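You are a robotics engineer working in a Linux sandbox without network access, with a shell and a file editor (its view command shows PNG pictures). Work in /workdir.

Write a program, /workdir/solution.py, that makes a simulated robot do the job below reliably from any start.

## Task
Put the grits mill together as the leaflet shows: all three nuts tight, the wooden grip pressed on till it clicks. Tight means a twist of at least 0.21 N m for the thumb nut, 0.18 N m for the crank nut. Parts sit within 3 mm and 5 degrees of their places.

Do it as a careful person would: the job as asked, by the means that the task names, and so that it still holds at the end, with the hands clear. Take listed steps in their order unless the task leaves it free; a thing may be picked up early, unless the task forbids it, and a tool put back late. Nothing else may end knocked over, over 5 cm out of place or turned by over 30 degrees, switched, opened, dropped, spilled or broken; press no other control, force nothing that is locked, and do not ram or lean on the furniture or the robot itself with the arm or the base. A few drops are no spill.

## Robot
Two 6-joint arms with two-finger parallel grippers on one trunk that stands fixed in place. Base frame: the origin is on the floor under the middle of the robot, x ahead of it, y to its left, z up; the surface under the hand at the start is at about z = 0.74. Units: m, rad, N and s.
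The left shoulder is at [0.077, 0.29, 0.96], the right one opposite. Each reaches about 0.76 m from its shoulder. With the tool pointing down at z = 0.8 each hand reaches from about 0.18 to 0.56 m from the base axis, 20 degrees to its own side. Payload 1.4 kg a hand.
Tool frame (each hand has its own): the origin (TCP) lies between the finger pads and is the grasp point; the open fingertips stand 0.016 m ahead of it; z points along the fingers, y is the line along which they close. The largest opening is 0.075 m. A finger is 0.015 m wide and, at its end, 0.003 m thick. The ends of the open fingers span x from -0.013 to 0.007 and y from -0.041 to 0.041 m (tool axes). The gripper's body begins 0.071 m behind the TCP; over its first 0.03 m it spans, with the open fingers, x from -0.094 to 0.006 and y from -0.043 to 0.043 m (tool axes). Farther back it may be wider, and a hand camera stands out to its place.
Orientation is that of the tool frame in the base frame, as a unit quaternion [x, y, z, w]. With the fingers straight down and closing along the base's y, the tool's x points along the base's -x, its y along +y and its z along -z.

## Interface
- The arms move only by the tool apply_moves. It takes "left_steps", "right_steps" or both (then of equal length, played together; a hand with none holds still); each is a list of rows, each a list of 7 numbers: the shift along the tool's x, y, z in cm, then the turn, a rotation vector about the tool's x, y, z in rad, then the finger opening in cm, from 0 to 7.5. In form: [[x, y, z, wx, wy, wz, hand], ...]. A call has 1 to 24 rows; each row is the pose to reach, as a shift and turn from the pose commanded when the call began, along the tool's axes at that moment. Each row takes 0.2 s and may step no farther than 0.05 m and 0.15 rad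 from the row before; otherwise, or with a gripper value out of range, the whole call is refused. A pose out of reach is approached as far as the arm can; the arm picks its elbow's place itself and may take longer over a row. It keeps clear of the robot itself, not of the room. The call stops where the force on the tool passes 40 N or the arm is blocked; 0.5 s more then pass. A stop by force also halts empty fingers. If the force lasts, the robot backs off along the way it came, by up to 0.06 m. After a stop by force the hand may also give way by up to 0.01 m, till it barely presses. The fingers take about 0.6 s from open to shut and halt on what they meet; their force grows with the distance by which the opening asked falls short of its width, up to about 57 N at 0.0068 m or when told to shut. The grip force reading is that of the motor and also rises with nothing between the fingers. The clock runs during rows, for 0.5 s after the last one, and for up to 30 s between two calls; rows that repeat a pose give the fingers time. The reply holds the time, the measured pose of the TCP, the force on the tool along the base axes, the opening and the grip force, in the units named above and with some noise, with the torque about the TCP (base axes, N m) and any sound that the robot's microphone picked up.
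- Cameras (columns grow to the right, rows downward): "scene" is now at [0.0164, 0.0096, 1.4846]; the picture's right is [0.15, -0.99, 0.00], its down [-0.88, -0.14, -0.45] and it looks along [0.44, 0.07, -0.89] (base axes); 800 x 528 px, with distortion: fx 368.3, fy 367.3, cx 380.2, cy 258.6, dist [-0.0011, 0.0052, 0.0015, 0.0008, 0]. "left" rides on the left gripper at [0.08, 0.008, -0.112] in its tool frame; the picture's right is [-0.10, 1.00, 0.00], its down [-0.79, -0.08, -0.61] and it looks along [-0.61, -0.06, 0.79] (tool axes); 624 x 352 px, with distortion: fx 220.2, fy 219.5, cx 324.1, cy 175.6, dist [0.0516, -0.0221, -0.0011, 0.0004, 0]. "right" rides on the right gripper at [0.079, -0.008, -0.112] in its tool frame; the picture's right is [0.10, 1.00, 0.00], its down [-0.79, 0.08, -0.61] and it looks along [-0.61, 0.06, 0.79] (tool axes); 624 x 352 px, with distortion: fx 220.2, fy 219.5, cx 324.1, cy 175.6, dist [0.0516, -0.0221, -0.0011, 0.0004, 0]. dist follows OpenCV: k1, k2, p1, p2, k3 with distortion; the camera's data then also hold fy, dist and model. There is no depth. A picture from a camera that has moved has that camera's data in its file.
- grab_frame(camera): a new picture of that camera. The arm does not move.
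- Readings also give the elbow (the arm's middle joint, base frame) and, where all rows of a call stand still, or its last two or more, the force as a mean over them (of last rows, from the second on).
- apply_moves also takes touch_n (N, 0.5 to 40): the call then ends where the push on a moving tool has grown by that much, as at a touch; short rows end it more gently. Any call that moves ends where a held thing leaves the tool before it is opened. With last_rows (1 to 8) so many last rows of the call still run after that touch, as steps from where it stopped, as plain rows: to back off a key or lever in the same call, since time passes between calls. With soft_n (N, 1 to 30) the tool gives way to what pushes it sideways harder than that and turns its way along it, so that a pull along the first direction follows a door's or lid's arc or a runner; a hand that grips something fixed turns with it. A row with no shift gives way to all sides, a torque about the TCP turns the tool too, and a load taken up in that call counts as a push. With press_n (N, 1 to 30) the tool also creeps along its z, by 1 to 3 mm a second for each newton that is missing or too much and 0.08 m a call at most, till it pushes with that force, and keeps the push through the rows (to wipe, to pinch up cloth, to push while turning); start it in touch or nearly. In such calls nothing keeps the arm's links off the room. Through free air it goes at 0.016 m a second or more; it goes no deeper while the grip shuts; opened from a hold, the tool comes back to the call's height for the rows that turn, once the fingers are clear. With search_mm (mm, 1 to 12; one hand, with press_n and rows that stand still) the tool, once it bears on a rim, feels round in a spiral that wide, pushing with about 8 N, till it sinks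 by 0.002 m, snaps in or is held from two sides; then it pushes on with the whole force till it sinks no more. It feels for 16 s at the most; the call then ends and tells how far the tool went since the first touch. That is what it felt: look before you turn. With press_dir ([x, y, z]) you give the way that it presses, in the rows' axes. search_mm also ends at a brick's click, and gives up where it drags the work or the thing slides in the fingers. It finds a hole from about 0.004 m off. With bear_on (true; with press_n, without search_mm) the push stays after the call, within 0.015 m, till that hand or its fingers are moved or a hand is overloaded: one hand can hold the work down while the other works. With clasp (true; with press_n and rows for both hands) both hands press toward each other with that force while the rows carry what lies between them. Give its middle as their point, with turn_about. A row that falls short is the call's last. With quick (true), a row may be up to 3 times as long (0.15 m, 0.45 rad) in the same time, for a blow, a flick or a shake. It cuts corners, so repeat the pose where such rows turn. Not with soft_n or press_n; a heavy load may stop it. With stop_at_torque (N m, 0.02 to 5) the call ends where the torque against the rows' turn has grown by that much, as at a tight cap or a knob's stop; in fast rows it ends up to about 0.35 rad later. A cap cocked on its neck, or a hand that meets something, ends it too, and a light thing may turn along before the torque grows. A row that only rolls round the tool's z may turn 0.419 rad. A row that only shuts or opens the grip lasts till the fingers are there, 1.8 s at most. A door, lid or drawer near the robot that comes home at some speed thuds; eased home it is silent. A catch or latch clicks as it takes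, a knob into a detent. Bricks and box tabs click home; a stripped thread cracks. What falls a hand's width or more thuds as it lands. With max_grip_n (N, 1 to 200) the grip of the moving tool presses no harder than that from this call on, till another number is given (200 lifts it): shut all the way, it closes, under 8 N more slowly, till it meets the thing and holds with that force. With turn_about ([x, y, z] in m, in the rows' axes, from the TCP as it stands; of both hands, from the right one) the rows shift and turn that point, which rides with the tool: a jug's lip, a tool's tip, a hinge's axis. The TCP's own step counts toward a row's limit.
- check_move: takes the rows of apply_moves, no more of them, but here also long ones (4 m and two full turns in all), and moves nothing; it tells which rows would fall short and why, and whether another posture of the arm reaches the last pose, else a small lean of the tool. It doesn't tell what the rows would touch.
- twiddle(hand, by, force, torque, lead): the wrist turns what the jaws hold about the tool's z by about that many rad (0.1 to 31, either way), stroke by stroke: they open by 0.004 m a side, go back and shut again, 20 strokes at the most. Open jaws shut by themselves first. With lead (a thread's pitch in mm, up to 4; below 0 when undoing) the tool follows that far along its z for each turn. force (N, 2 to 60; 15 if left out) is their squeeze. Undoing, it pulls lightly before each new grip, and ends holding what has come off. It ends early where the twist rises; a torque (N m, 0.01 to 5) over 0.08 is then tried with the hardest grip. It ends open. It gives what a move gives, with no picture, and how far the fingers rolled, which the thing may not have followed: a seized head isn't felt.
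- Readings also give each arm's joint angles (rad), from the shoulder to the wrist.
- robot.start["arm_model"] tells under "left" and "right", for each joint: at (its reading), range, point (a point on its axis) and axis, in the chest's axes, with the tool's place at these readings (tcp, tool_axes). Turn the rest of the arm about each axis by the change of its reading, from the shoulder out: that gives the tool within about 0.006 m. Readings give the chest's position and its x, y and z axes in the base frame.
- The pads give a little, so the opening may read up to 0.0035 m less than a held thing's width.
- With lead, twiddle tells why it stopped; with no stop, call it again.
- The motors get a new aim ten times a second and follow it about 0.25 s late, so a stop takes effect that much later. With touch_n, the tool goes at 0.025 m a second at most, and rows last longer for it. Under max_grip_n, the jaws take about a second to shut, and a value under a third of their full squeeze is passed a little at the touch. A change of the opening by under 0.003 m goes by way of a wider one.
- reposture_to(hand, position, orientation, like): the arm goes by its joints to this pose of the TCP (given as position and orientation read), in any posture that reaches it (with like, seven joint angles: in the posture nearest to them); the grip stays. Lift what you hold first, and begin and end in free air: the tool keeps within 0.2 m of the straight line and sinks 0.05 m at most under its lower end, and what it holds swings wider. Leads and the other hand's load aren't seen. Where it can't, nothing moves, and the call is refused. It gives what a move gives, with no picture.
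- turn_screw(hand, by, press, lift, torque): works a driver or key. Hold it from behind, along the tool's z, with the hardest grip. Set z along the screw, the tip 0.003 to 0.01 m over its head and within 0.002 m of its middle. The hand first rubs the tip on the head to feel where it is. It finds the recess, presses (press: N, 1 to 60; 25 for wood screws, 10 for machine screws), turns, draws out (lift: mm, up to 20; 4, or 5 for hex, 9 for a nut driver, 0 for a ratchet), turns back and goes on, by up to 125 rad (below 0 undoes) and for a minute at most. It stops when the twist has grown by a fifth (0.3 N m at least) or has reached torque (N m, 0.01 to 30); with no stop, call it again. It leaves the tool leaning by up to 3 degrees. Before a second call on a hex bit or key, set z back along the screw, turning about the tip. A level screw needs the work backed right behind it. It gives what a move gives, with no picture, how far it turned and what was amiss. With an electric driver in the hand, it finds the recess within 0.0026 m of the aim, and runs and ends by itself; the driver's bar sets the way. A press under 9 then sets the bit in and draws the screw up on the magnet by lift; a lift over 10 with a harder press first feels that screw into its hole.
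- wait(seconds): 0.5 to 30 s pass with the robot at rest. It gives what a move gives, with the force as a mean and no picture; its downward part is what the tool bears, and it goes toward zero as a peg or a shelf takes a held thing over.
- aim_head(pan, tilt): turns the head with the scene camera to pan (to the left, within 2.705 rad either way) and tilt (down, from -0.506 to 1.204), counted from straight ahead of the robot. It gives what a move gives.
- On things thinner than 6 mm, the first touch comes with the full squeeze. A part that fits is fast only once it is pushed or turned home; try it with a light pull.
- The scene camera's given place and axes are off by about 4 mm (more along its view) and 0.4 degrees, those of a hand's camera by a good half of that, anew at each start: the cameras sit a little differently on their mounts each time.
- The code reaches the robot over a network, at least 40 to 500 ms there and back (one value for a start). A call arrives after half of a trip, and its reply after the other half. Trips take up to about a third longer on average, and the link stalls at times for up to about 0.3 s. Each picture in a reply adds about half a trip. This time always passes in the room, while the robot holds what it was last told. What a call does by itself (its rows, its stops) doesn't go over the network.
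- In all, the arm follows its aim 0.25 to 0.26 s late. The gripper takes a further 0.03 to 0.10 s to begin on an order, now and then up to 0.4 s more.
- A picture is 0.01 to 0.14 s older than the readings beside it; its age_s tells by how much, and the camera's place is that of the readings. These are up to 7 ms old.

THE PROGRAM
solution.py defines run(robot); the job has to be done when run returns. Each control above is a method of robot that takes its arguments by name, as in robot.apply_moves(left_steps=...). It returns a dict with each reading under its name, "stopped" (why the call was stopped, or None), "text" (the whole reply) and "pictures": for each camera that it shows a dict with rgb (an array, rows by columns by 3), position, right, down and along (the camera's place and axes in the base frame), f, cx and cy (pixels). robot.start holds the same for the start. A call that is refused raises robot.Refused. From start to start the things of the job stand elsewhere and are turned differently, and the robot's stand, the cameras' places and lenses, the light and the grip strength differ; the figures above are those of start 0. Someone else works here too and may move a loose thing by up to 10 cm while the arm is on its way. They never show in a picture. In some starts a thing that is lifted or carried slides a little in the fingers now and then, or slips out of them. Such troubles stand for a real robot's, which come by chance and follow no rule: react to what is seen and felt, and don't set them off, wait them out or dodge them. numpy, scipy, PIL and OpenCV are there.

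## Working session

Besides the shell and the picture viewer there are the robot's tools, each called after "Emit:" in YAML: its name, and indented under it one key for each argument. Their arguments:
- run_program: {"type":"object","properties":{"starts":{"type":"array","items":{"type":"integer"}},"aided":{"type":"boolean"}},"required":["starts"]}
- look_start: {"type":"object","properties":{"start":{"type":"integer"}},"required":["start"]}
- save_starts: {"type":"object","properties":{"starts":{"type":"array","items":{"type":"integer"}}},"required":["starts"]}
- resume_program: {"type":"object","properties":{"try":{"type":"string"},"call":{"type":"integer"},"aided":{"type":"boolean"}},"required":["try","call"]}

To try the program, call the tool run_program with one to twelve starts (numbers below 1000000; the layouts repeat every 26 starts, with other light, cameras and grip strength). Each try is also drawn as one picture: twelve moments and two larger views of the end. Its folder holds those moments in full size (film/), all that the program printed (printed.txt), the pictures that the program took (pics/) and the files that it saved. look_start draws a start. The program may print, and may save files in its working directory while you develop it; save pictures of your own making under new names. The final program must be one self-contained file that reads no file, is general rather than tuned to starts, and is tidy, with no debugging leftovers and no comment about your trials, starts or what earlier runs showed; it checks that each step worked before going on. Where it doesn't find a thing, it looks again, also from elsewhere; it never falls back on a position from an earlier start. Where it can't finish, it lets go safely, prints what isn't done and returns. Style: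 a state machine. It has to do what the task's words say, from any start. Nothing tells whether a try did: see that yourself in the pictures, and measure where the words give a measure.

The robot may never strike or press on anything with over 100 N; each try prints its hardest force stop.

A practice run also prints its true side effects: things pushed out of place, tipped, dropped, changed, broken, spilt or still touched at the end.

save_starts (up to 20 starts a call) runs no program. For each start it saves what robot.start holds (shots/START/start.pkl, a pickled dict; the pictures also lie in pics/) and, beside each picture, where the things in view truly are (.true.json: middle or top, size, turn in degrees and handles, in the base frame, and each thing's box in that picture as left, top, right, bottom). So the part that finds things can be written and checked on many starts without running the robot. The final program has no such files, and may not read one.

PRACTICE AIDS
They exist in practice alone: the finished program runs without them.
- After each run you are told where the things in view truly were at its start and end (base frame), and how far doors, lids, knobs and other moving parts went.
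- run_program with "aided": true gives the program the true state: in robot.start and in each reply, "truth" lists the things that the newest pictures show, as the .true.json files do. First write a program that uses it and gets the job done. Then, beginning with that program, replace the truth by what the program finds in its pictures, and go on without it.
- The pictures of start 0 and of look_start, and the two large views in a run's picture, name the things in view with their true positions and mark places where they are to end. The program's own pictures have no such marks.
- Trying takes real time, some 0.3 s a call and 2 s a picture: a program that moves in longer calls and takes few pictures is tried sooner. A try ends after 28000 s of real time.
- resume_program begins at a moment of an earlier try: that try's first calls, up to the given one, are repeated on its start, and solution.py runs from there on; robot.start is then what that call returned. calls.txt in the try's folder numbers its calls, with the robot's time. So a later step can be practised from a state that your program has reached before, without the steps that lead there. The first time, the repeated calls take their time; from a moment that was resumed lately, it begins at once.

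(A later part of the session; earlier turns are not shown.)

```bash
cd /workdir/dev; sed -n 176,256p src/20_shapes.py; sed -n 1,34p src/30_view.py; cat src/50_arm.py
```

```text
    host: str = ""              # the part that it goes onto
    seat: float = 0.0           # height of its underside in the finished mill
    clear: float = 0.0          # height from which it must come straight down
    gates: tuple = ()
    holds: tuple = ()
    weight: float = 0.0
    tight: float = 0.0          # the twist that makes a nut tight
    gap: float = 0.02           # how much wider than it the fingers open
    rests: tuple = (0.0,)       # the tilts at which it lies still on level ground
    leans: float = 0.25         # how far the edge of a board may tilt it from those
    period: float = 0.0         # the turn after which it looks the same; 0 for a round part


PARTS = {
    "board": Part(leans=0, period=PI),
    "socket": Part(),
    "base": Part(holds=(Hold(shift(z=0.043), 0.026, 6),), leans=0, period=PI),
    "pan": Part("base", 0.014, 0.11, (Gate(0.034),),
                (Hold(shift(0, 0.0641, 0.015) @ turn_x(-0.113), 0.0024, 2),), 1.25, gap=0.016),
    "bed stone": Part("base", 0.034, 0.11, (Gate(0.045, True),),
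                      (Hold(shift(z=0.031), 0.024),), 3.6),
    "spindle": Part("base", 0.02, 0.085, (Gate(0.068), Gate(0.045)),
                    (Hold(shift(z=0.092), 0.012),), 1.5, rests=(PI / 2,), leans=0),
    "runner stone": Part("base", 0.054, 0.177, (Gate(0.149, False, 0.014), Gate(0.075, True, 0.014)),
                         (Hold(shift(z=0.0335), 0.028),), 3.4),
    "case": Part("base", 0.04, 0.177, (Gate(0.076), Gate(0.054, False, 0.043)),
                 (Hold(shift(z=0.056), 0.0525, 24),), 2.3, period=PI),
    "thumb nut": Part("base", 0.088, 0.12, (Gate(0.097),),
                      from_all_sides(0.011, 0.01, 0.005, 0.0275),
                      0.3, tight=0.21, gap=0.014, rests=(0, PI / 2, PI), leans=0.9),
    "hopper": Part("case", 0.086, 0.177, (Gate(0.098),),
                   (Hold(shift(0, 0.0417, 0.052), 0.0026, 2),), 0.7, gap=0.016, rests=(0, 1.05)),
    "crank": Part("spindle", 0.146, 0.18, (Gate(0.163), Gate(0.156, True)),
                  tuple(Hold(shift(x, 0, 0.0095), 0.012, 2) for x in (0.025, 0.05)), 0.8,
                  rests=(0, PI / 2, -PI / 2), leans=0.45, period=2 * PI),
    "crank nut": Part("spindle", 0.156, 0.185, (Gate(0.163),),
                      from_all_sides(0.0105, 0.008, 0.005, 0.025),
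                      0.2, tight=0.18, gap=0.014, rests=(0, PI / 2, PI), leans=0.9),
    "grip": Part("crank", 0.156, 0.19, (Gate(0.174),), from_all_sides(0.031, 0.03, 0.028, 0.025),
                 0.1, rests=(0, 1.5, PI), leans=0),
}
THREAD = 0.00125 / (2 * PI)
CRANK_PIN = Hold(shift(0.084, 0, 0.02), 0.0076)
LEAFLET = ["pan", "bed stone", "spindle", "runner stone", "case", "thumb nut 1", "thumb nut 2",
           "hopper", "crank", "crank nut", "grip"]
BOARDS = ["board 1", "board 2"]
OFF_AXIS = {"thumb nut 1": 0.078, "thumb nut 2": -0.078, "grip": 0.084}
SLABS = {"board": (0.125, 0.15, 0.01), "base": (0.1, 0.072, 0.013)}
SOCKET = np.array([0.08, 0.07, 0.01])


def part_of(name):
    return PARTS[kind_of(name)]


def seat_on_host(name):
    part = part_of(name)
    return shift(OFF_AXIS.get(name, 0), 0, part.seat - PARTS[part.host].seat)


def filled(radius, *spans):
    """Balls (x, y, z, radius) that fill a box."""
    return list(product(*(np.linspace(low + radius, high - radius,
                                      max(1, round((high - low) / radius / 1.3)))
                          for low, high in spans), [radius]))


@cache
def hand_balls(opening):
    """The room that a hand takes up: its body, camera, bracket, wrist and fingers."""
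    balls = (filled(21, (-96, 9), (-60, 60), (-110, -67))
             + filled(20, (55, 113), (-28, 28), (-155, -94))
             + filled(40, (-88, 60), (-40, 40), (-190, -105))
             + filled(50, (-94, 6), (-50, 50), (-280, -140)))
    for z in (13.5, 10, 6, 1, -5, -12, -21, -32, -45, -60):
        radius = np.interp(z, (-60, -13, 13.5), (14, 4, 1.5))
        back = np.interp(z, (-60, 13.5), (-96, -7))
        balls += [(x, way * (500 * opening + radius), z, radius)
                  for x, _ in filled(radius, (back, 6)) for way in (1, -1)]
    return np.array(balls) / 1000

# ---------------------------------------------------------------------------- pictures

Outline = namedtuple("Outline", "points pixels normals weights")


def paint(canvas, polygons, values):
    for polygon, value in zip(np.round(np.multiply(polygons, 8)).astype(np.int32), values):
        cv2.fillConvexPoly(canvas, polygon, float(value), shift=3)
    return canvas


def facing(shape, pose):
    """Which quads of a shape face a camera, in whose frame it has this pose."""
    return ((shape.quads[:, 0] - inv(pose)[:3, 3]) * shape.normals).sum(1) < 0


class View:
    """One picture. Its methods take points and poses in the camera's frame."""

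    def __init__(self, camera, picture):
        self.camera = camera
        self.focal = np.array([picture["f"], picture.get("fy", picture["f"])])
        self.middle = np.array([picture["cx"], picture["cy"]])
        self.lens = np.array(picture.get("dist", np.zeros(5)), float)
        left, _, right = np.linalg.svd(np.c_[picture["right"], picture["down"], picture["along"]])
        self.given = shift(*picture["position"])
        self.given[:3, :3] = left @ right
        self.image = cv2.GaussianBlur(np.asarray(picture["rgb"], np.float32), (0, 0), 0.5)
        self.size = np.array(self.image.shape[1::-1])
        self.cover = np.full(self.image.shape[:2], 9, np.float32)   # depth of what is in the way
        self.white = np.zeros(3, np.float32)
        self.colour_maps = {}
        self.scores = {}        # how well it bears out each thing that was fitted to it

# ---------------------------------------------------------------------------- moving an arm

STIFFNESS = np.array([80, 80, 80, 10, 10, 10.0])
SHOULDER_LIFT = np.array([0, -1.0, 0, 0, 0, 0])
PAD = np.array([-0.0015, 0, 0.007])     # the point between the fingers that takes a part
LINE_OF_SIGHT = np.linspace((0.07, 0, -0.096, 0.022), (0.025, 0, -0.022, 0.012), 7)


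def eased(count):
    """Shares of a way for about count full steps, with a soft start and end."""
    steps = np.r_[0.5, np.ones(max(int(count), 0)), 0.6, 0.25]
    return np.cumsum(steps) / steps.sum()


class Arm:
    """One arm. Poses are true ones, and the commands lead the joints by their friction."""

    def __init__(self, side, world):
        self.side, self.world, self.link = side, world, world.link
        self.aim, self.opening = forward(side, self.joints)[0], 0.05
        self.lag = np.zeros(6)          # how far the joints fell short in the last nudges
        spot = shoulder(side) + (0.115, 0.11 * SIDES[side], 0.08)
        self.rest = inverse(side, pointing_down(spot, bearing(side, spot), 0.25))

    @property
    def joints(self):
        return self.link.joints[self.side]

    @property
    def pose(self):
        return self.world.pose(f"{self.side} hand")

    @property
    def held(self):
        return self.world.held.get(self.side)

    @property
    def grasp(self):
        """The tool's pose in the frame of the part that it holds."""
        return inv(self.world.estimate.frame[self.held])

    def reads(self, what):
        return np.asarray(self.link.reading[f"{self.side}_{what}"])

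    def solve(self, poses):
        """The joint readings at which the tool truly has these poses."""
        estimate = self.world.estimate
        foot, hand = (inv(estimate.frame[f"{self.side} {node}"]) for node in ("foot", "hand"))
        return inverse(self.side, foot @ poses @ hand) - estimate.joint_errors[self.side]

    def reachable(self, pose):
        """A pose, leant about the fingers as little as it takes to come within reach."""
        axis = turn_z(bearing(self.side, pose[:3, 3]))[:3, 1] @ pose[:3, :3]
        for lean in sorted(np.linspace(-0.4, 0.4, 81), key=abs):
            leant = pose @ from_twist(np.r_[0, 0, 0, lean * axis])
            if slack(self.solve(leant)) > 0.02:
                return leant
        return pose

    def lead(self, joints, way, force):
        """How far the command must lie from the joints to move them one way and exert a force."""
        far = (UPPER_ARM * np.sin(joints[1]) - 0.35
               + FOREARM * np.sin(joints[1] + joints[2] - ELBOW_BEND))
        up = np.array([0.005, 0.018 + 0.045 * far, 0.010, 0.011, 0.011, 0.009])
        down = np.array([0.005, 0.025 + 0.06 * far, 0.018, 0.011, 0.011, 0.009])
        loads = [(PAD, force * np.ones(3))]
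        if self.held:
            loads.append((apply(inv(self.grasp), shape_of(self.held).centre),
                          (0, 0, part_of(self.held).weight)))
        tool = forward(self.side, joints)[0]
        torque = sum(push @ point_rates(self.side, joints, apply(tool, at)) for at, push in loads)
        return (up - down) / 2 + way * (up + down) / 2 + torque / STIFFNESS + self.lag

    def send(self, commands, **options):
        """Command poses as they are read; tells whether a stop on torque ended the move."""
        rows, haste = [self.aim], 3 if options.get("quick") else 1
        for command in commands:
            last = rows[-1]
            step = to_twist(inv(last) @ command)
            count = int(max(norm(step[:3]) / 0.048, norm(step[3:]) / 0.145) / haste) + 1
            rows += [last @ from_twist(step * (k + 1) / count) for k in range(count)]
        for first in range(1, len(rows), 21):
            batch = rows[first:first + 21]
            twists = [to_twist(inv(self.aim) @ row) for row in batch]
            options[f"{self.side}_steps"] = [
                np.r_[100 * twist[:3], twist[3:], 100 * self.opening].tolist() for twist in twists]
            reply = self.link.call("apply_moves", **options)
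            self.aim = batch[-1]
            trouble = reply["stopped"] or ("out of reach" in reply["text"] and "out of reach")
            if trouble:
                self.link.adrift.update(SIDES)
                if "stop_at_torque" in options and "torque" in trouble:
                    return True
                raise Setback(f"the {self.side} arm stopped: {trouble}")
        return False

    def play(self, postures, force=0.0, **options):
        """Go through joint postures, one to a row."""
        if slack(np.array(postures)).min() < min(0, slack(self.joints) - 0.03):
            raise Setback(f"the {self.side} arm does not reach that far")
        if self.side in self.link.adrift:
            self.aim = forward(self.side, self.joints + self.lead(self.joints, 0, 0))[0]
            self.link.call("reposture_to", hand=self.side, position=self.aim[:3, 3].tolist(),
                           orientation=Rotation.from_matrix(self.aim[:3, :3]).as_quat().tolist(),
                           like=self.reads("joint angles").tolist())
            self.link.adrift.remove(self.side)
        last, way, commands = self.joints, np.zeros(6), []
        for joints in postures:
            moves = np.abs(joints - last) > 0.0015
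            way, last = np.where(moves, np.sign(joints - last), way), np.where(moves, joints, last)
            led = np.clip(joints + self.lead(joints, way, force), JOINT_LOW + 0.015, JOINT_HIGH - 0.015)
            commands.append(forward(self.side, led)[0])
        return self.send(commands + commands[-1:], **options)

    def slide(self, pose, speed=0.015, force=0.0):
        """Go straight to a pose, by about speed metres a row."""
        start, self.lag = self.pose, np.zeros(6)
        twist = to_twist(inv(start) @ self.reachable(pose))
        shares = eased(max(norm(twist[:3]) / speed, norm(twist[3:]) / 0.1))
        self.play(self.solve(np.array([start @ from_twist(twist * k) for k in shares])), force)

    def reach(self, pose):
        """Go gently to a pose and make up for a miss; tells whether the hand got there."""
        self.slide(pose, 0.008)
        miss = (pose - self.pose)[:3, 3]
        if norm(miss) > 0.003:
            self.slide(shift(*miss / 2) @ pose)
        return norm((pose - self.pose)[:3, 3]) < 0.005

    def descend(self, pose):
        """Go down to a pose in short legs; tells whether nothing held the hand up."""
        start = self.pose
        twist = to_twist(inv(start) @ pose)
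        legs = int(norm(twist[:3]) / 0.02) + 1
        for leg in range(legs):
            stop = start @ from_twist(twist * (leg + 1) / legs)
            self.slide(stop, 0.008)
            if self.pose[2, 3] > stop[2, 3] + 0.006:
                return False
        return True

    def haul(self, way):
        """Draw a heavy thing along, easing its weight and pulling harder where the hand lags."""
        start, pull = self.pose, 9.0
        legs = int(norm(way) / 0.025) + 1
        for leg in range(1, legs + 3):
            stop = shift(*way * min(leg / legs, 1)) @ start
            self.slide(stop, 0.008, pull * unit(way) + (0, 0, 5))
            behind = (stop - self.pose)[:3, 3] @ unit(way)
            pull = np.clip(pull + 150 * behind, 0, 20)
            if leg >= legs and behind < 0.008:
                break

    def turn(self, pose, centre, angles, **options):
        """Swing a pose through angles about the vertical through centre."""
        return self.play(self.solve(np.array([spin(centre, angle) @ pose for angle in angles])),
                         **options)

    def relax(self):
        self.play([self.joints])

    def nudge(self, point, miss):
        """Move a point that rides with the tool by a small x, y and yaw, by the wrist alone."""
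        rates = np.r_[point_rates(self.side, self.joints, point)[:2, 3:],
                      0.1 * forward(self.side, self.joints)[1][5:, 3:]]
        step = np.linalg.solve(rates.T @ rates + 0.0003 * np.eye(3), rates.T @ (miss * (1, 1, 0.1)))
        goal, wrist = self.joints + np.r_[0, 0, 0, step], np.repeat([0, 1], 3)
        self.play([goal - run_up * wrist for run_up in (0.012, 0.012, 0.006, 0)])
        self.lag = np.clip(self.lag + 0.8 * (goal - self.joints) * wrist, -0.02, 0.02)

    def set_fingers(self, opening):
        self.opening = opening
        self.send([self.aim] * 2)

    def is_empty(self):
        return self.reads("grip_width") < 0.0007

    def grips(self, width):
        return width - 0.0045 < self.reads("grip_width") < width + 0.003 and not self.is_empty()

    def gaps(self, poses, balls, obstacles):
        """The free room round each ball at each pose; the arm's own upper part counts too."""
        centres = np.swapaxes(poses[..., :3, :3] @ balls[:, :3].T + poses[..., :3, 3:], -1, -2)
        swing, lift = np.moveaxis(self.solve(poses)[..., None, :2], -1, 0)
        upper_arm = np.stack([np.sin(lift) * np.cos(swing),
                              np.sin(lift) * np.sin(swing) * -SIDES[self.side], np.cos(lift)], -1)
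        offsets = centres - shoulder(self.side)
        along = np.clip((offsets * upper_arm).sum(-1, keepdims=True), 0, UPPER_ARM)
        own = norm(offsets - along * upper_arm, axis=-1) - 0.04
        return np.minimum(own, obstacles.distance(centres)) - balls[:, 3]

    def strain(self, poses):
        """A cost for how hard poses are to reach."""
        joints = self.solve(poses)
        spare = slack(joints)
        cost = (4 * np.maximum(0.4 - spare, 0) + 0.15 * np.abs(joints[..., 5])
                + 0.3 * np.abs(joints[..., 4] - PI / 2))
        return np.where(spare < 0.08, np.inf, cost)

    def crowding(self, poses, balls, obstacles):
        """A cost for how little room there is round the hand at poses."""
        needed = np.clip(0.4 * balls[:, 3], 0.0006, 0.006)
        gaps = self.gaps(poses, balls, obstacles)
        room, close = (gaps / needed).min(-1), np.clip(1 - gaps / 0.008, 0, 1).sum(-1)
        sight = self.gaps(poses, LINE_OF_SIGHT, obstacles).min(-1)
        cost = 0.4 * np.maximum(3 - room, 0) + 0.08 * close + 1.5 * (sight < 0)
        return np.where(room < 1, np.inf, cost)

    def balls(self):
        """The room that the hand and its load take up."""
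        balls = hand_balls(round(max(self.opening, float(self.reads("grip_width"))), 3))
        if self.held:
            points = apply(inv(self.grasp), shape_of(self.held).cloud(0.01))
            balls = np.vstack([balls, at_height(points, 0.002)])
        return balls

    def travel(self, goal):
        """Go to a joint posture, over whatever is in the way."""
        estimate, balls = self.world.estimate, self.balls()
        obstacles = self.world.obstacles(hands=[estimate.pose(side) for side in SIDES
                                                if side != self.side])
        foot, errors = estimate.frame[f"{self.side} foot"], estimate.joint_errors[self.side]
        best, widest = None, -np.inf
        for first, second in sorted(product((0, 0.12, 0.25, 0.4, 0.6, 0.85), repeat=2), key=sum):
            corners = np.array([self.joints, self.joints + first * SHOULDER_LIFT,
                                goal + second * SHOULDER_LIFT, goal])
            tools = np.array([foot @ forward(self.side, joints + errors)[0]
                              for joints in self.along(corners, 0.05)])
            gaps = self.gaps(tools, balls, obstacles).min(1)
            from_ends = [gaps[end] - 0.002 + 0.2 * norm(tools[:, :3, 3] - tools[end, :3, 3], axis=1)
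                         for end in (0, -1)]
            spare = (gaps - np.minimum(np.minimum(*from_ends), 0.025)).min()
            if spare > widest:
                best, widest = corners, spare
            if spare >= 0:
                break
        self.play(self.along(best, 0.1))
        estimate.loosen(self.side, (0.001, 0.0015, 0.0015, 0.002, 0.002, 0.002))

    @staticmethod
    def along(corners, pace):
        lengths = norm(np.diff(corners, axis=0) * (1.2, 1.4, 1, 0.7, 0.8, 0.8), axis=1) + 1e-6
        marks = np.r_[0, np.cumsum(lengths)]
        stops = eased(marks[-1] / pace) * marks[-1]
        return np.array([np.interp(stops, marks, column) for column in corners.T]).T

    def go(self, pose):
        self.travel(self.solve(self.reachable(pose)))

    def park(self):
        if np.abs(self.joints - self.rest).max() > 0.1:
            self.travel(self.rest)
            self.link.adrift.add(self.side)

    def viewpoint(self, point, distance, aside=0.0):
        """A free pose with the fingers aimed at a point, and how awkward it is."""
        choices = np.array(list(product(np.linspace(-1.8, 1.8, 13), np.linspace(-0.3, 1.1, 8),
                                        (0, 0.04, 0.08))))
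        poses = np.array([pointing_down(point, bearing(self.side, point) + yaw, pitch)
                          @ shift(z=-distance - more) for yaw, pitch, more in choices])
        cost = np.abs(choices - (aside, 0.1, 0)) @ (0.4, 1, 10)
        cost[slack(self.solve(poses)) < 0.08] = np.inf
        obstacles = self.world.obstacles()
        for index in np.argsort(cost)[:np.isfinite(cost).sum()]:
            if self.gaps(poses[index], self.balls(), obstacles).min() > 0.02:
                return poses[index], cost[index]
        return None, np.inf
```

```bash
cd /workdir/dev; cat src/60_plan.py src/65_skills.py
```

```text
# ---------------------------------------------------------------------------- planning

APPROACH, RISE = 0.045, 0.05
EASY_PITCH = 0.26           # the lean of the tool that puts the wrist straight over the fingers
YAWS = around(24)
YAW_STEP = YAWS[1]
LONGEST_STROKE = 11         # in steps of yaw
REGRASP_COST = 3.0

Grasp = namedtuple("Grasp", "pose width dislike")
Move = namedtuple("Move", "arm grasp turn target final")
Station = namedtuple("Station", "poses costs")
Stroke = namedtuple("Stroke", "arm grasp angle cost")


def grasp_at(hold, turn, pitch, dislike=0.0):
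    """The tool's pose in a part's frame, with the fingertips equally deep at any pitch."""
    lift = 0.0071 * (np.cos(pitch) - 1) + max(0.0068 * np.sin(pitch), -0.004 * np.sin(pitch))
    return Grasp(hold.frame @ pointing_down((0, 0, lift), turn, pitch) @ shift(*-PAD),
                 hold.width, dislike + abs(pitch - EASY_PITCH))


@cache
def grasps_of(kind):
    """The grasps at which only the pads meet a part."""
    part, tree = PARTS[kind], cKDTree(SHAPES[kind].cloud(0.002))

    def room(grasp, opening):
        balls = hand_balls(opening)
        return (tree.query(apply(grasp.pose, balls[:, :3]))[0] - balls[:, 3]).min()

    grasps = [grasp_at(hold, turn, EASY_PITCH + step, 0.8 * (hold is not part.holds[0]))
              for hold in part.holds for turn in around(hold.turns)
              for step in (np.arange(-1.2, 0.9, 0.12) if hold.frame[2, 2] ** 2 > 0.5
                           else np.arange(-0.6, 0.3, 0.2))]
    return [grasp for grasp in grasps
            if room(grasp, grasp.width + part.gap) > 0.001 and room(grasp, grasp.width) > -0.002]


def own_turns(name):
    """The turns about its own axis that leave a part as it was."""
    period = part_of(name).period
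    return np.array([turn_z(yaw) for yaw in (around(round(2 * PI / period)) if period else YAWS)])


class Planner:
    """Chooses hands, grasps and places."""

    def __init__(self, world, arms):
        self.world, self.arms = world, arms

    def station(self, name, poses, obstacles, rise=RISE, grasps=None):
        """What it costs to take or leave a part, by arm, grasp and pose of the part."""
        grasps = grasps or grasps_of(kind_of(name))
        tools = poses @ np.array([grasp.pose for grasp in grasps])[:, None]
        dislike = np.array([[grasp.dislike] for grasp in grasps])
        balls = hand_balls(grasps[0].width + part_of(name).gap)
        downward = (tools[..., 2, 2] < -0.4) & (np.abs(tools[..., 2, 1]) < 0.5)
        tools, costs = tools[downward], np.full((len(self.arms), *downward.shape), np.inf)
        for arm, table in zip(self.arms, costs):
            cost = np.max([arm.strain(stop) for stop in
                           (tools, tools @ shift(z=-APPROACH), shift(z=rise) @ tools)], axis=0)
            reached = np.isfinite(cost)
            cost[reached] += arm.crowding(tools[reached], balls, obstacles)
            table[downward] = cost + np.abs(tools[:, 2, 1])
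        return Station(poses, costs + dislike)

    def at_seat(self, name, obstacles):
        """The station in the mill. Nuts and hexagons need room there for a sixth of a turn."""
        part = part_of(name)
        turns = own_turns(name) if part.period == PI else np.array([turn_z(yaw) for yaw in YAWS])
        poses, costs = self.station(name, self.world.seat(name) @ turns, obstacles,
                                    part.clear - part.seat)
        if part.tight or part.gates[-1].keyed:
            costs = np.max([np.roll(costs, step, -1) for step in range(5)], axis=0)
        return Station(poses, costs)

    def on_ground(self, name, spots, rests, obstacles):
        """Pairs of stations: to leave a part on the ground, perhaps a little askew, and to take it."""
        world, part = self.world, part_of(name)
        tilts = (0, 0.2, -0.2) if len(part.rests) > 1 and not part.period else (0,)
        for spot, rest in product(spots, rests):
            period = part.period or 2 * PI * (abs(np.sin(rest)) > 0.1)
            for yaw in around(max(1, round(period / 0.8)), period):
                pose, turns = world.resting(name, turn_z(yaw) @ turn_x(rest), spot), own_turns(name)
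                poses = np.array([world.resting(name, pose @ turn @ turn_y(tilt), spot)
                                  for tilt in tilts for turn in turns])
                costs = self.station(name, poses, obstacles).costs
                yield (Station(poses, costs + 4 * np.repeat(np.abs(tilts), len(turns))),
                       Station(poses[:len(turns)], costs[..., :len(turns)]))

    def next_move(self, name, lane=None):
        """The first move on a part's way into the mill, or out of the base's lane if one is given."""
        world, part = self.world, part_of(name)
        obstacles, spots = world.obstacles(without=[name]), self.free_spots(name, lane)
        start = self.station(name, world.pose(name) @ own_turns(name), obstacles)
        goals, relays, routes = [] if lane is not None else [self.at_seat(name, obstacles)], [], []
        for count, rests, enough in ((0, (), 2 + REGRASP_COST), (6, part.rests[:1], 1e9),
                                     (3, part.rests[1:], 1e9)):
            relays += self.on_ground(name, spots[:count], rests, obstacles)
            if lane is not None:
                goals = [leave for leave, _ in relays]
            routes = self.routes(start, relays, goals)
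            if routes and routes[0][0] < enough:
                break
        if not routes or np.isinf(routes[0][0]):
            raise Setback(f"no grasp brings the {name} on")
        _, station, final = routes[0]
        both = start.costs.min(-1) + station.costs.min(-1)
        choice = np.unravel_index(both.argmin(), both.shape)
        return Move(self.arms[choice[0]], grasps_of(kind_of(name))[choice[1]],
                    own_turns(name)[start.costs[choice].argmin()],
                    station.poses[station.costs[choice].argmin()], final and lane is None)

    @staticmethod
    def routes(start, relays, goals):
        """The cost of the whole way by each first station, cheapest first."""
        stations = goals + [leave for leave, _ in relays]
        if not goals:
            return []
        leave = np.array([station.costs.min(-1).ravel() for station in stations])
        take = np.array([station.costs.min(-1).ravel()
                         for station in [start] + [take for _, take in relays]])
        steps = (take[:, None] + leave).min(-1)
        onward = np.r_[np.zeros(len(goals)), np.full(len(relays), np.inf)]
        for _ in range(3):
            onward[len(goals):] = REGRASP_COST + (steps[1:] + onward).min(1)
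        totals = steps[0] + onward
        return [(totals[k], stations[k], k < len(goals)) for k in np.argsort(totals)]

    def lane_distance(self, points, lanes):
        """How close the base comes to points when it is drawn along each lane."""
        base = self.world.pose("base")
        moves = np.linspace(0, 1, 7)[:, None, None] * np.asarray(lanes)[..., None, None, :]
        local = (points[:, :2] - base[:2, 3] - moves) @ base[:2, :2]
        return norm(np.maximum(np.abs(local) - (0.078, 0.05), 0), axis=-1).min(-2) - 0.022

    def free_spots(self, name, lane=None):
        """Spots with level ground and room for a part, the handiest first."""
        world, radius = self.world, max(shape_of(name).radius, shape_of(name).height / 2)
        spots = GRID[::3, ::3].reshape(-1, 2)
        others = np.vstack([apply(world.pose(other), shape_of(other).cloud(0.01))[:, :2]
                            for other in world.things if other not in [name, *BOARDS]])
        room = np.minimum(cKDTree(others).query(spots)[0], world.table.inset(spots)) - radius
        if lane is not None:
            room = np.minimum(room, self.lane_distance(spots, lane) - radius - 0.03)
        rings = at_height(spots, TABLE)[:, None] + circle(radius + 0.012, 0, 12)
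        reach = np.array([norm(spots - shoulder(side)[:2], axis=1) for side in SIDES])
        cost = (np.maximum(reach.max(0), 0.5) + 2 * np.abs(reach.min(0) - 0.36)
                - 4 * np.minimum(room, 0.08))
        cost[(room < 0.02) | (np.ptp(world.ground(name, rings), axis=1) > 0)] = np.inf
        chosen = []
        while np.isfinite(cost.min()) and len(chosen) < 6:
            chosen.append(spots[cost.argmin()])
            cost[norm(spots - chosen[-1], axis=1) < 0.07] = np.inf
        return chosen

    def in_lane(self, lanes):
        """For each loose part, whether it is in the way of the base along each lane."""
        world = self.world
        return {name: self.lane_distance(apply(world.pose(name), shape_of(name).cloud(0.02)),
                                         lanes).min(-1) < 0.02 for name in world.loose()}

    def lane(self):
        """The shift that brings the base within good reach of both arms; None if it is there."""
        world, base = self.world, self.world.pose("base")
        lanes = np.array([(0, 0), *product(np.arange(-0.3, 0.05, 0.01), np.arange(-0.1, 0.1, 0.01))])
        reach = np.sort([norm(base[:2, 3] + lanes - shoulder(side)[:2], axis=1) for side in SIDES], 0)
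        beyond = np.maximum(reach.T - (0.39, 0.49), 0)
        if beyond[0].max() < 0.03:
            return None
        corners = apply(base, oblong(-100, 100, 72, 22, 0) / 1000)[:, :2]
        cost = (5 * beyond.sum(1) + norm(lanes, axis=1) + 0.02 * sum(self.in_lane(lanes).values())
                + 50 * np.maximum(0.012 - world.table.inset(corners + lanes[:, None]).min(1), 0))
        for board in BOARDS:
            room = self.lane_distance(apply(world.pose(board), SHAPES["board"].points[::9]), lanes)
            cost += 50 * np.maximum(min(0.015, room[0].min()) - room.min(1), 0)
        best = lanes[cost.argmin()]
        return best if norm(best) > 0.035 and cost.min() < cost[0] - 0.08 else None

    def shove(self, name, grasps, way):
        """The move that takes a thing a level way, or as much of it as one grasp can."""
        pose, obstacles = self.world.pose(name), self.world.obstacles(without=[name])
        for share in (1, 0.5, 0.25):
            poses = np.array([shift(*way * share * k) @ pose for k in (0, 0.33, 0.67, 1)])
            costs = self.station(name, poses, obstacles, 0, grasps).costs.max(-1)
            if np.isfinite(costs.min()):
                arm, grasp = np.unravel_index(costs.argmin(), costs.shape)
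                return Move(self.arms[arm], grasps[grasp], np.eye(4), poses[-1], False)
        raise Setback(f"no hand has room to move the {name}")

    def stroke(self, name, grasps, angle, arms, hands=()):
        """The grasp that turns a part in the mill by as much of an angle as can be."""
        pose, obstacles = self.world.pose(name), self.world.obstacles([name], hands)
        angles = np.linspace(0, angle, int(abs(angle) / YAW_STEP) + 2)
        tools = (np.array([pose @ turn_z(step) for step in angles])
                 @ np.array([grasp.pose for grasp in grasps])[:, None])
        balls, strokes = hand_balls(grasps[0].width + part_of(name).gap), []
        for arm in arms:
            costs = np.maximum(arm.strain(tools), arm.strain(tools @ shift(z=-APPROACH)))
            reached = np.isfinite(costs)
            costs[reached] += arm.crowding(tools[reached], balls, obstacles)
            costs = np.maximum.accumulate(costs, 1) + 4 * np.log(angle / (angles + 1e-3 * angle))
            strokes += [Stroke(arm, grasp, angles[1 + cost[1:].argmin()],
                               cost[1:].min() + 3 * grasp.dislike)
                        for grasp, cost in zip(grasps, costs)]
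        best = min(strokes, key=lambda stroke: stroke.cost)
        if np.isinf(best.cost):
            raise Setback(f"no hand has room to turn the {name}")
        return best

    def nut_stroke(self, name, arms, hands=()):
        grasps = [grasp_at(part_of(name).holds[0], yaw, EASY_PITCH + step)
                  for yaw in YAWS for step in (0, -0.15, 0.2)]
        return self.stroke(name, grasps, -LONGEST_STROKE * YAW_STEP, arms, hands)

    def crank_hold(self):
        """How to hold the crank's pin clear of the hand on the nut, after turning it by an angle."""
        world, turner = self.world, self.nut_stroke("crank nut", self.arms)
        arm = next(arm for arm in self.arms if arm is not turner.arm)
        obstacles = world.obstacles(["crank"], [
            world.pose("crank nut") @ turn_z(share * turner.angle) @ turner.grasp.pose
            for share in np.linspace(0.15, 0.85, 5)])
        grasps = [grasp_at(CRANK_PIN, PI + turn, pitch) for turn in np.linspace(-1.2, 1.2, 9)
                  for pitch in (0.7, 0.9, 1.1, 1.3)]
        tools = (np.array([world.pose("crank") @ turn_z(yaw) for yaw in YAWS])
                 @ np.array([grasp.pose for grasp in grasps])[:, None])
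        costs = np.maximum(arm.strain(tools), arm.strain(tools @ shift(z=-APPROACH)))
        costs += 2 * arm.crowding(tools, hand_balls(0.03), obstacles)
        costs += 0.8 * (YAWS > 0) + 0.1 * np.abs(wrap(YAWS))
        if np.isinf(costs.min()):
            raise Setback("no hand has room to hold the crank")
        grasp, yaw = np.unravel_index(costs.argmin(), costs.shape)
        return Stroke(arm, grasps[grasp], wrap(YAWS[yaw]), costs.min())
# ---------------------------------------------------------------------------- handwork

PLAINEST_FIRST = ["case", "runner stone", "hopper", "pan", "bed stone", "crank", "thumb nut 1",
                  "thumb nut 2", "grip", "crank nut", "spindle"]
IN_HAND = np.array([0.002, 0.0005, 0.0015, 0.015, 0.04, 0.015])
SLID = (0.005, 0.0005, 0.005, 0.03, 0.2, 0.06)
SHOVED = (0.01, 0.01, 0, 0, 0, 0.1)
UNCHECKED = (0.001, 0.001, 0.004, 0.03, 0.03, 0.05)
SEATED = (0.0007, 0.0007, 0.0005, 0.007, 0.007, 0.02)
HOVER, DIP, SUNK = 0.005, 0.007, 0.0035
OFFSETS = np.vstack([(0, 0, 0), circle(0.0015, 0, 6), circle(0.003, 0, 8)])[:, :2]
KEY_STEP, KEY_STEPS = 0.15, 7
SIDEWAYS = (0.0, 0.7, -0.7)


class Worker:
    """The looks and moves that the steps of the job are made of."""

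    def __init__(self, robot):
        self.link = Link(robot)
        self.world = World(self.link)
        self.eyes = Eyes(self.world)
        self.arms = [Arm(side, self.world) for side in SIDES]
        self.planner = Planner(self.world, self.arms)
        self.name, self.arm = "base", self.arms[0]      # the part and the arm at work
        self.holder = None                              # the arm that holds the crank still
        self.width = 0.0                                # the width of what was last taken

    @property
    def part(self):
        return part_of(self.name)

    def use(self, arm):
        """Work with one arm, or with none; the idle ones get out of the way."""
        for other in sorted(self.arms, key=lambda other: other is not self.arm):
            if other not in (arm, self.holder):
                other.park()
        self.arm = arm or self.arm

    def overlook(self):
        """Look from above for every loose part that is not where it was."""
        world = self.world
        self.use(None)
        view = self.eyes.take_picture("scene")
        names = ["base"] + [name for name in PLAINEST_FIRST if name not in world.mill]
        stale = [name for name in names if name in world.things and self.eyes.misses(view, name)]
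        stale += world.mill[1:] * ("base" in stale)
        world.things = [name for name in world.things if name not in stale]
        for name in names:
            if name not in world.things and not self.recognise(view, name) and name in stale:
                world.things.append(name)
            world.things += [name for name in world.mill if name not in world.things]

    def recognise(self, view, name, near=None):
        """Look for a part on the ground, where it last was, and the spindle in its socket."""
        world = self.world
        likely = [Guess(0, world.pose(name), UNEVEN, 0.03)] if name in world.things else []
        if name == "spindle":
            likely += [Guess(0, world.pose(board) @ turn_z(yaw) @ shift(*SOCKET), UPRIGHT, -0.25)
                       for board, yaw in product(BOARDS, (0, PI))]
        found = self.eyes.recognise(view, name, near, likely)
        if found and name == "spindle" and tilt_of(world.pose(name)) < 0.2:
            if norm(world.off_seat(name)[:2, 3]) > 0.1:
                world.put("socket", None, levelled(world.pose(name)), 0)
        return found

    def look_at(self, point, distance, arms, aside=0.0):
        """Take a picture of a point with the handier arm; None if none can."""
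        choices = [(*arm.viewpoint(point, distance, aside), arm) for arm in arms]
        pose, _, arm = min(choices, key=lambda choice: choice[1]
                           + 2 * norm(point - shoulder(choice[2].side)))
        if pose is None:
            return None
        self.use(arm)
        arm.opening = 0.06
        arm.go(pose)
        return self.eyes.look(arm.side)

    def look_at_mill(self):
        """Take a picture from where the hand is, and make sure of the mill and the load."""
        world, arm = self.world, self.arm
        if arm.held:
            self.check_grip()
            world.estimate.loosen(arm.held, 0.3 * IN_HAND, arm.grasp @ shift(*PAD))
        if "spindle" in world.mill:
            world.estimate.loosen("spindle", (0, 0, 0, 0.003, 0.003, 0))
        if "crank" in world.mill:
            world.estimate.loosen("crank", (0, 0, 0, 0.005, 0.03, 0.05))
        view = self.eyes.look(arm.side)
        for name, turns in (("base", (0, 0.2, -0.2)), ("crank", around(18))):
            if name in world.mill and (view.scores.get(name) or 1) < BORNE_OUT:
                if not self.eyes.follow(view, name, SHOVED if name == "base" else UNCHECKED,
                                        turns=turns):
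                    raise Setback(f"the {name} is not where it was")
        if arm.held and not self.eyes.follow(view, arm.held, SLID, arm.grasp @ shift(*PAD)):
            raise Setback("it sits oddly in the fingers")
        return view

    def take_hold(self, name, arm, grasp):
        """Come up to a part, look at it once more and close the fingers on it."""
        world = self.world
        self.use(arm)
        arm.opening = grasp.width + part_of(name).gap
        arm.go(world.pose(name) @ grasp.pose @ shift(z=-APPROACH))
        if name in world.mill:
            self.look_at_mill()
        elif self.eyes.misses(self.eyes.look(arm.side, [name]), name):
            raise Setback("it is not where it was")
        else:
            world.settle(name)
        goal = world.pose(name) @ grasp.pose
        arm.slide(goal @ shift(z=-0.02))
        if not arm.reach(goal):
            raise Setback("the fingers met something")
        self.width = grasp.width
        self.close()

    def close(self):
        self.arm.set_fingers(0)
        self.check_grip()

    def check_grip(self):
        if not self.arm.grips(self.width):
            raise Setback("the fingers do not have it")

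    def release(self, arm):
        """Let go and draw the fingers back."""
        self.world.held.pop(arm.side, None)
        if arm.opening == 0:
            if not arm.is_empty():
                arm.relax()
            arm.set_fingers(min(float(arm.reads("grip_width")) + 0.015, 0.075))
        arm.slide(arm.pose @ shift(z=-APPROACH))

    def way_out(self, pose):
        """How far the part must rise from a pose to be free."""
        if self.part.host not in self.world.mill:
            return RISE
        off = (inv(self.world.seat(self.name)) @ pose)[:3, 3]
        return max(RISE, (self.part.clear - self.part.seat - off[2]) * (norm(off[:2]) < 0.05))

    def over_seat(self, height, turn=0.0):
        """The tool's pose that holds the part square over its seat, at a height."""
        yaw = yaw_of(self.world.off_seat(self.name)) + turn + self.yaw_miss()
        return (self.world.seat(self.name) @ shift(z=height - self.part.seat) @ turn_z(yaw)
                @ self.arm.grasp)

    def yaw_miss(self):
        """The turn that brings the case's ears over the studs."""
        return -wrap(yaw_of(self.world.off_seat("case")), PI) if self.name == "case" else 0.0

    def lower(self, height):
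        """Let the part down to a height, and free it where it catches."""
        for _ in range(3):
            if (self.arm.descend(self.over_seat(height))
                    or self.world.height(self.name) < self.part.seat + 0.006):
                return
            self.pass_gate(Gate(self.world.height(self.name)))
        raise Setback("it jams on its way down")

    def pass_gate(self, gate):
        """Set the part down on a tight spot, shifted or turned anew each time, till it sinks in."""
        world, arm, name = self.world, self.arm, self.name
        unshifted = KEY_STEPS * gate.keyed
        for attempt in range(unshifted + len(OFFSETS)):
            if world.height(name) < gate.height + HOVER / 2:
                arm.slide(self.over_seat(gate.height + HOVER))
            if attempt and gate.keyed:
                turn = -KEY_STEP * (-1) ** ((attempt - 1) // KEY_STEPS)
                arm.slide(self.over_seat(gate.height + HOVER, turn))
            self.look_at_mill()
            off = world.off_seat(name)
            if tilt_of(off) > 0.03 or norm(off[:2, 3]) > 0.005:
                arm.slide(self.over_seat(gate.height + HOVER))
            pressed = self.land(gate, OFFSETS[max(attempt - unshifted, 0)])
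            if world.height(name) > gate.height - SUNK:
                arm.turn(pressed, world.pose(name)[:3, 3],
                         (0.03 if name == "case" else 0.08) * np.array([1, 1, 0, -1, -1, 0]))
            if self.has_passed(gate):
                return
        raise Setback("it does not go on")

    def has_passed(self, gate):
        """Whether the part has sunk in. A nut sinks too little, so it must be seen to sit squarely."""
        world, name = self.world, self.name
        if self.part.tight:
            self.look_at_mill()
            return norm(world.off_seat(name)[:2, 3]) < 0.0015
        if gate.keyed and world.height(name) < gate.height - SUNK:
            self.arm.slide(self.over_seat(gate.height - 2 * DIP), 0.004)
            return world.height(name) < gate.height - 2 * SUNK
        return world.height(name) < gate.height - SUNK

    def land(self, gate, offset):
        """Line the part up by the wrist and let it down by the shoulder; gives the aim."""
        world, arm = self.world, self.arm
        target = apply(world.seat(self.name), (*offset, gate.height + gate.mouth - self.part.seat))
        for tries_left in (3, 2, 1, 0):
            mouth = apply(world.pose(self.name), (0, 0, gate.mouth))
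            rate = point_rates(arm.side, arm.joints, mouth)[:, 1]
            angle = (target - mouth)[2] / rate[2]
            miss = np.r_[(target - mouth - rate * angle)[:2], self.yaw_miss()]
            if norm(miss * (1, 1, 0.07)) < 0.0006 or not tries_left:
                break
            arm.nudge(mouth, miss)
        angle -= DIP / rate[2]
        pressed = shift(*rate * angle) @ arm.pose
        arm.play([arm.joints - SHOULDER_LIFT * angle * share for share in eased(2)])
        return pressed

    def mount(self, name, rise, spread, droop=0.0):
        """Count a part as in the mill, so far above its seat."""
        world = self.world
        pose = (world.seat(name) @ shift(z=rise) @ turn_z(yaw_of(world.off_seat(name)))
                @ turn_y(droop))
        world.put(name, part_of(name).host, pose, spread, pose)
        if name not in world.mill:
            world.mill.append(name)
```

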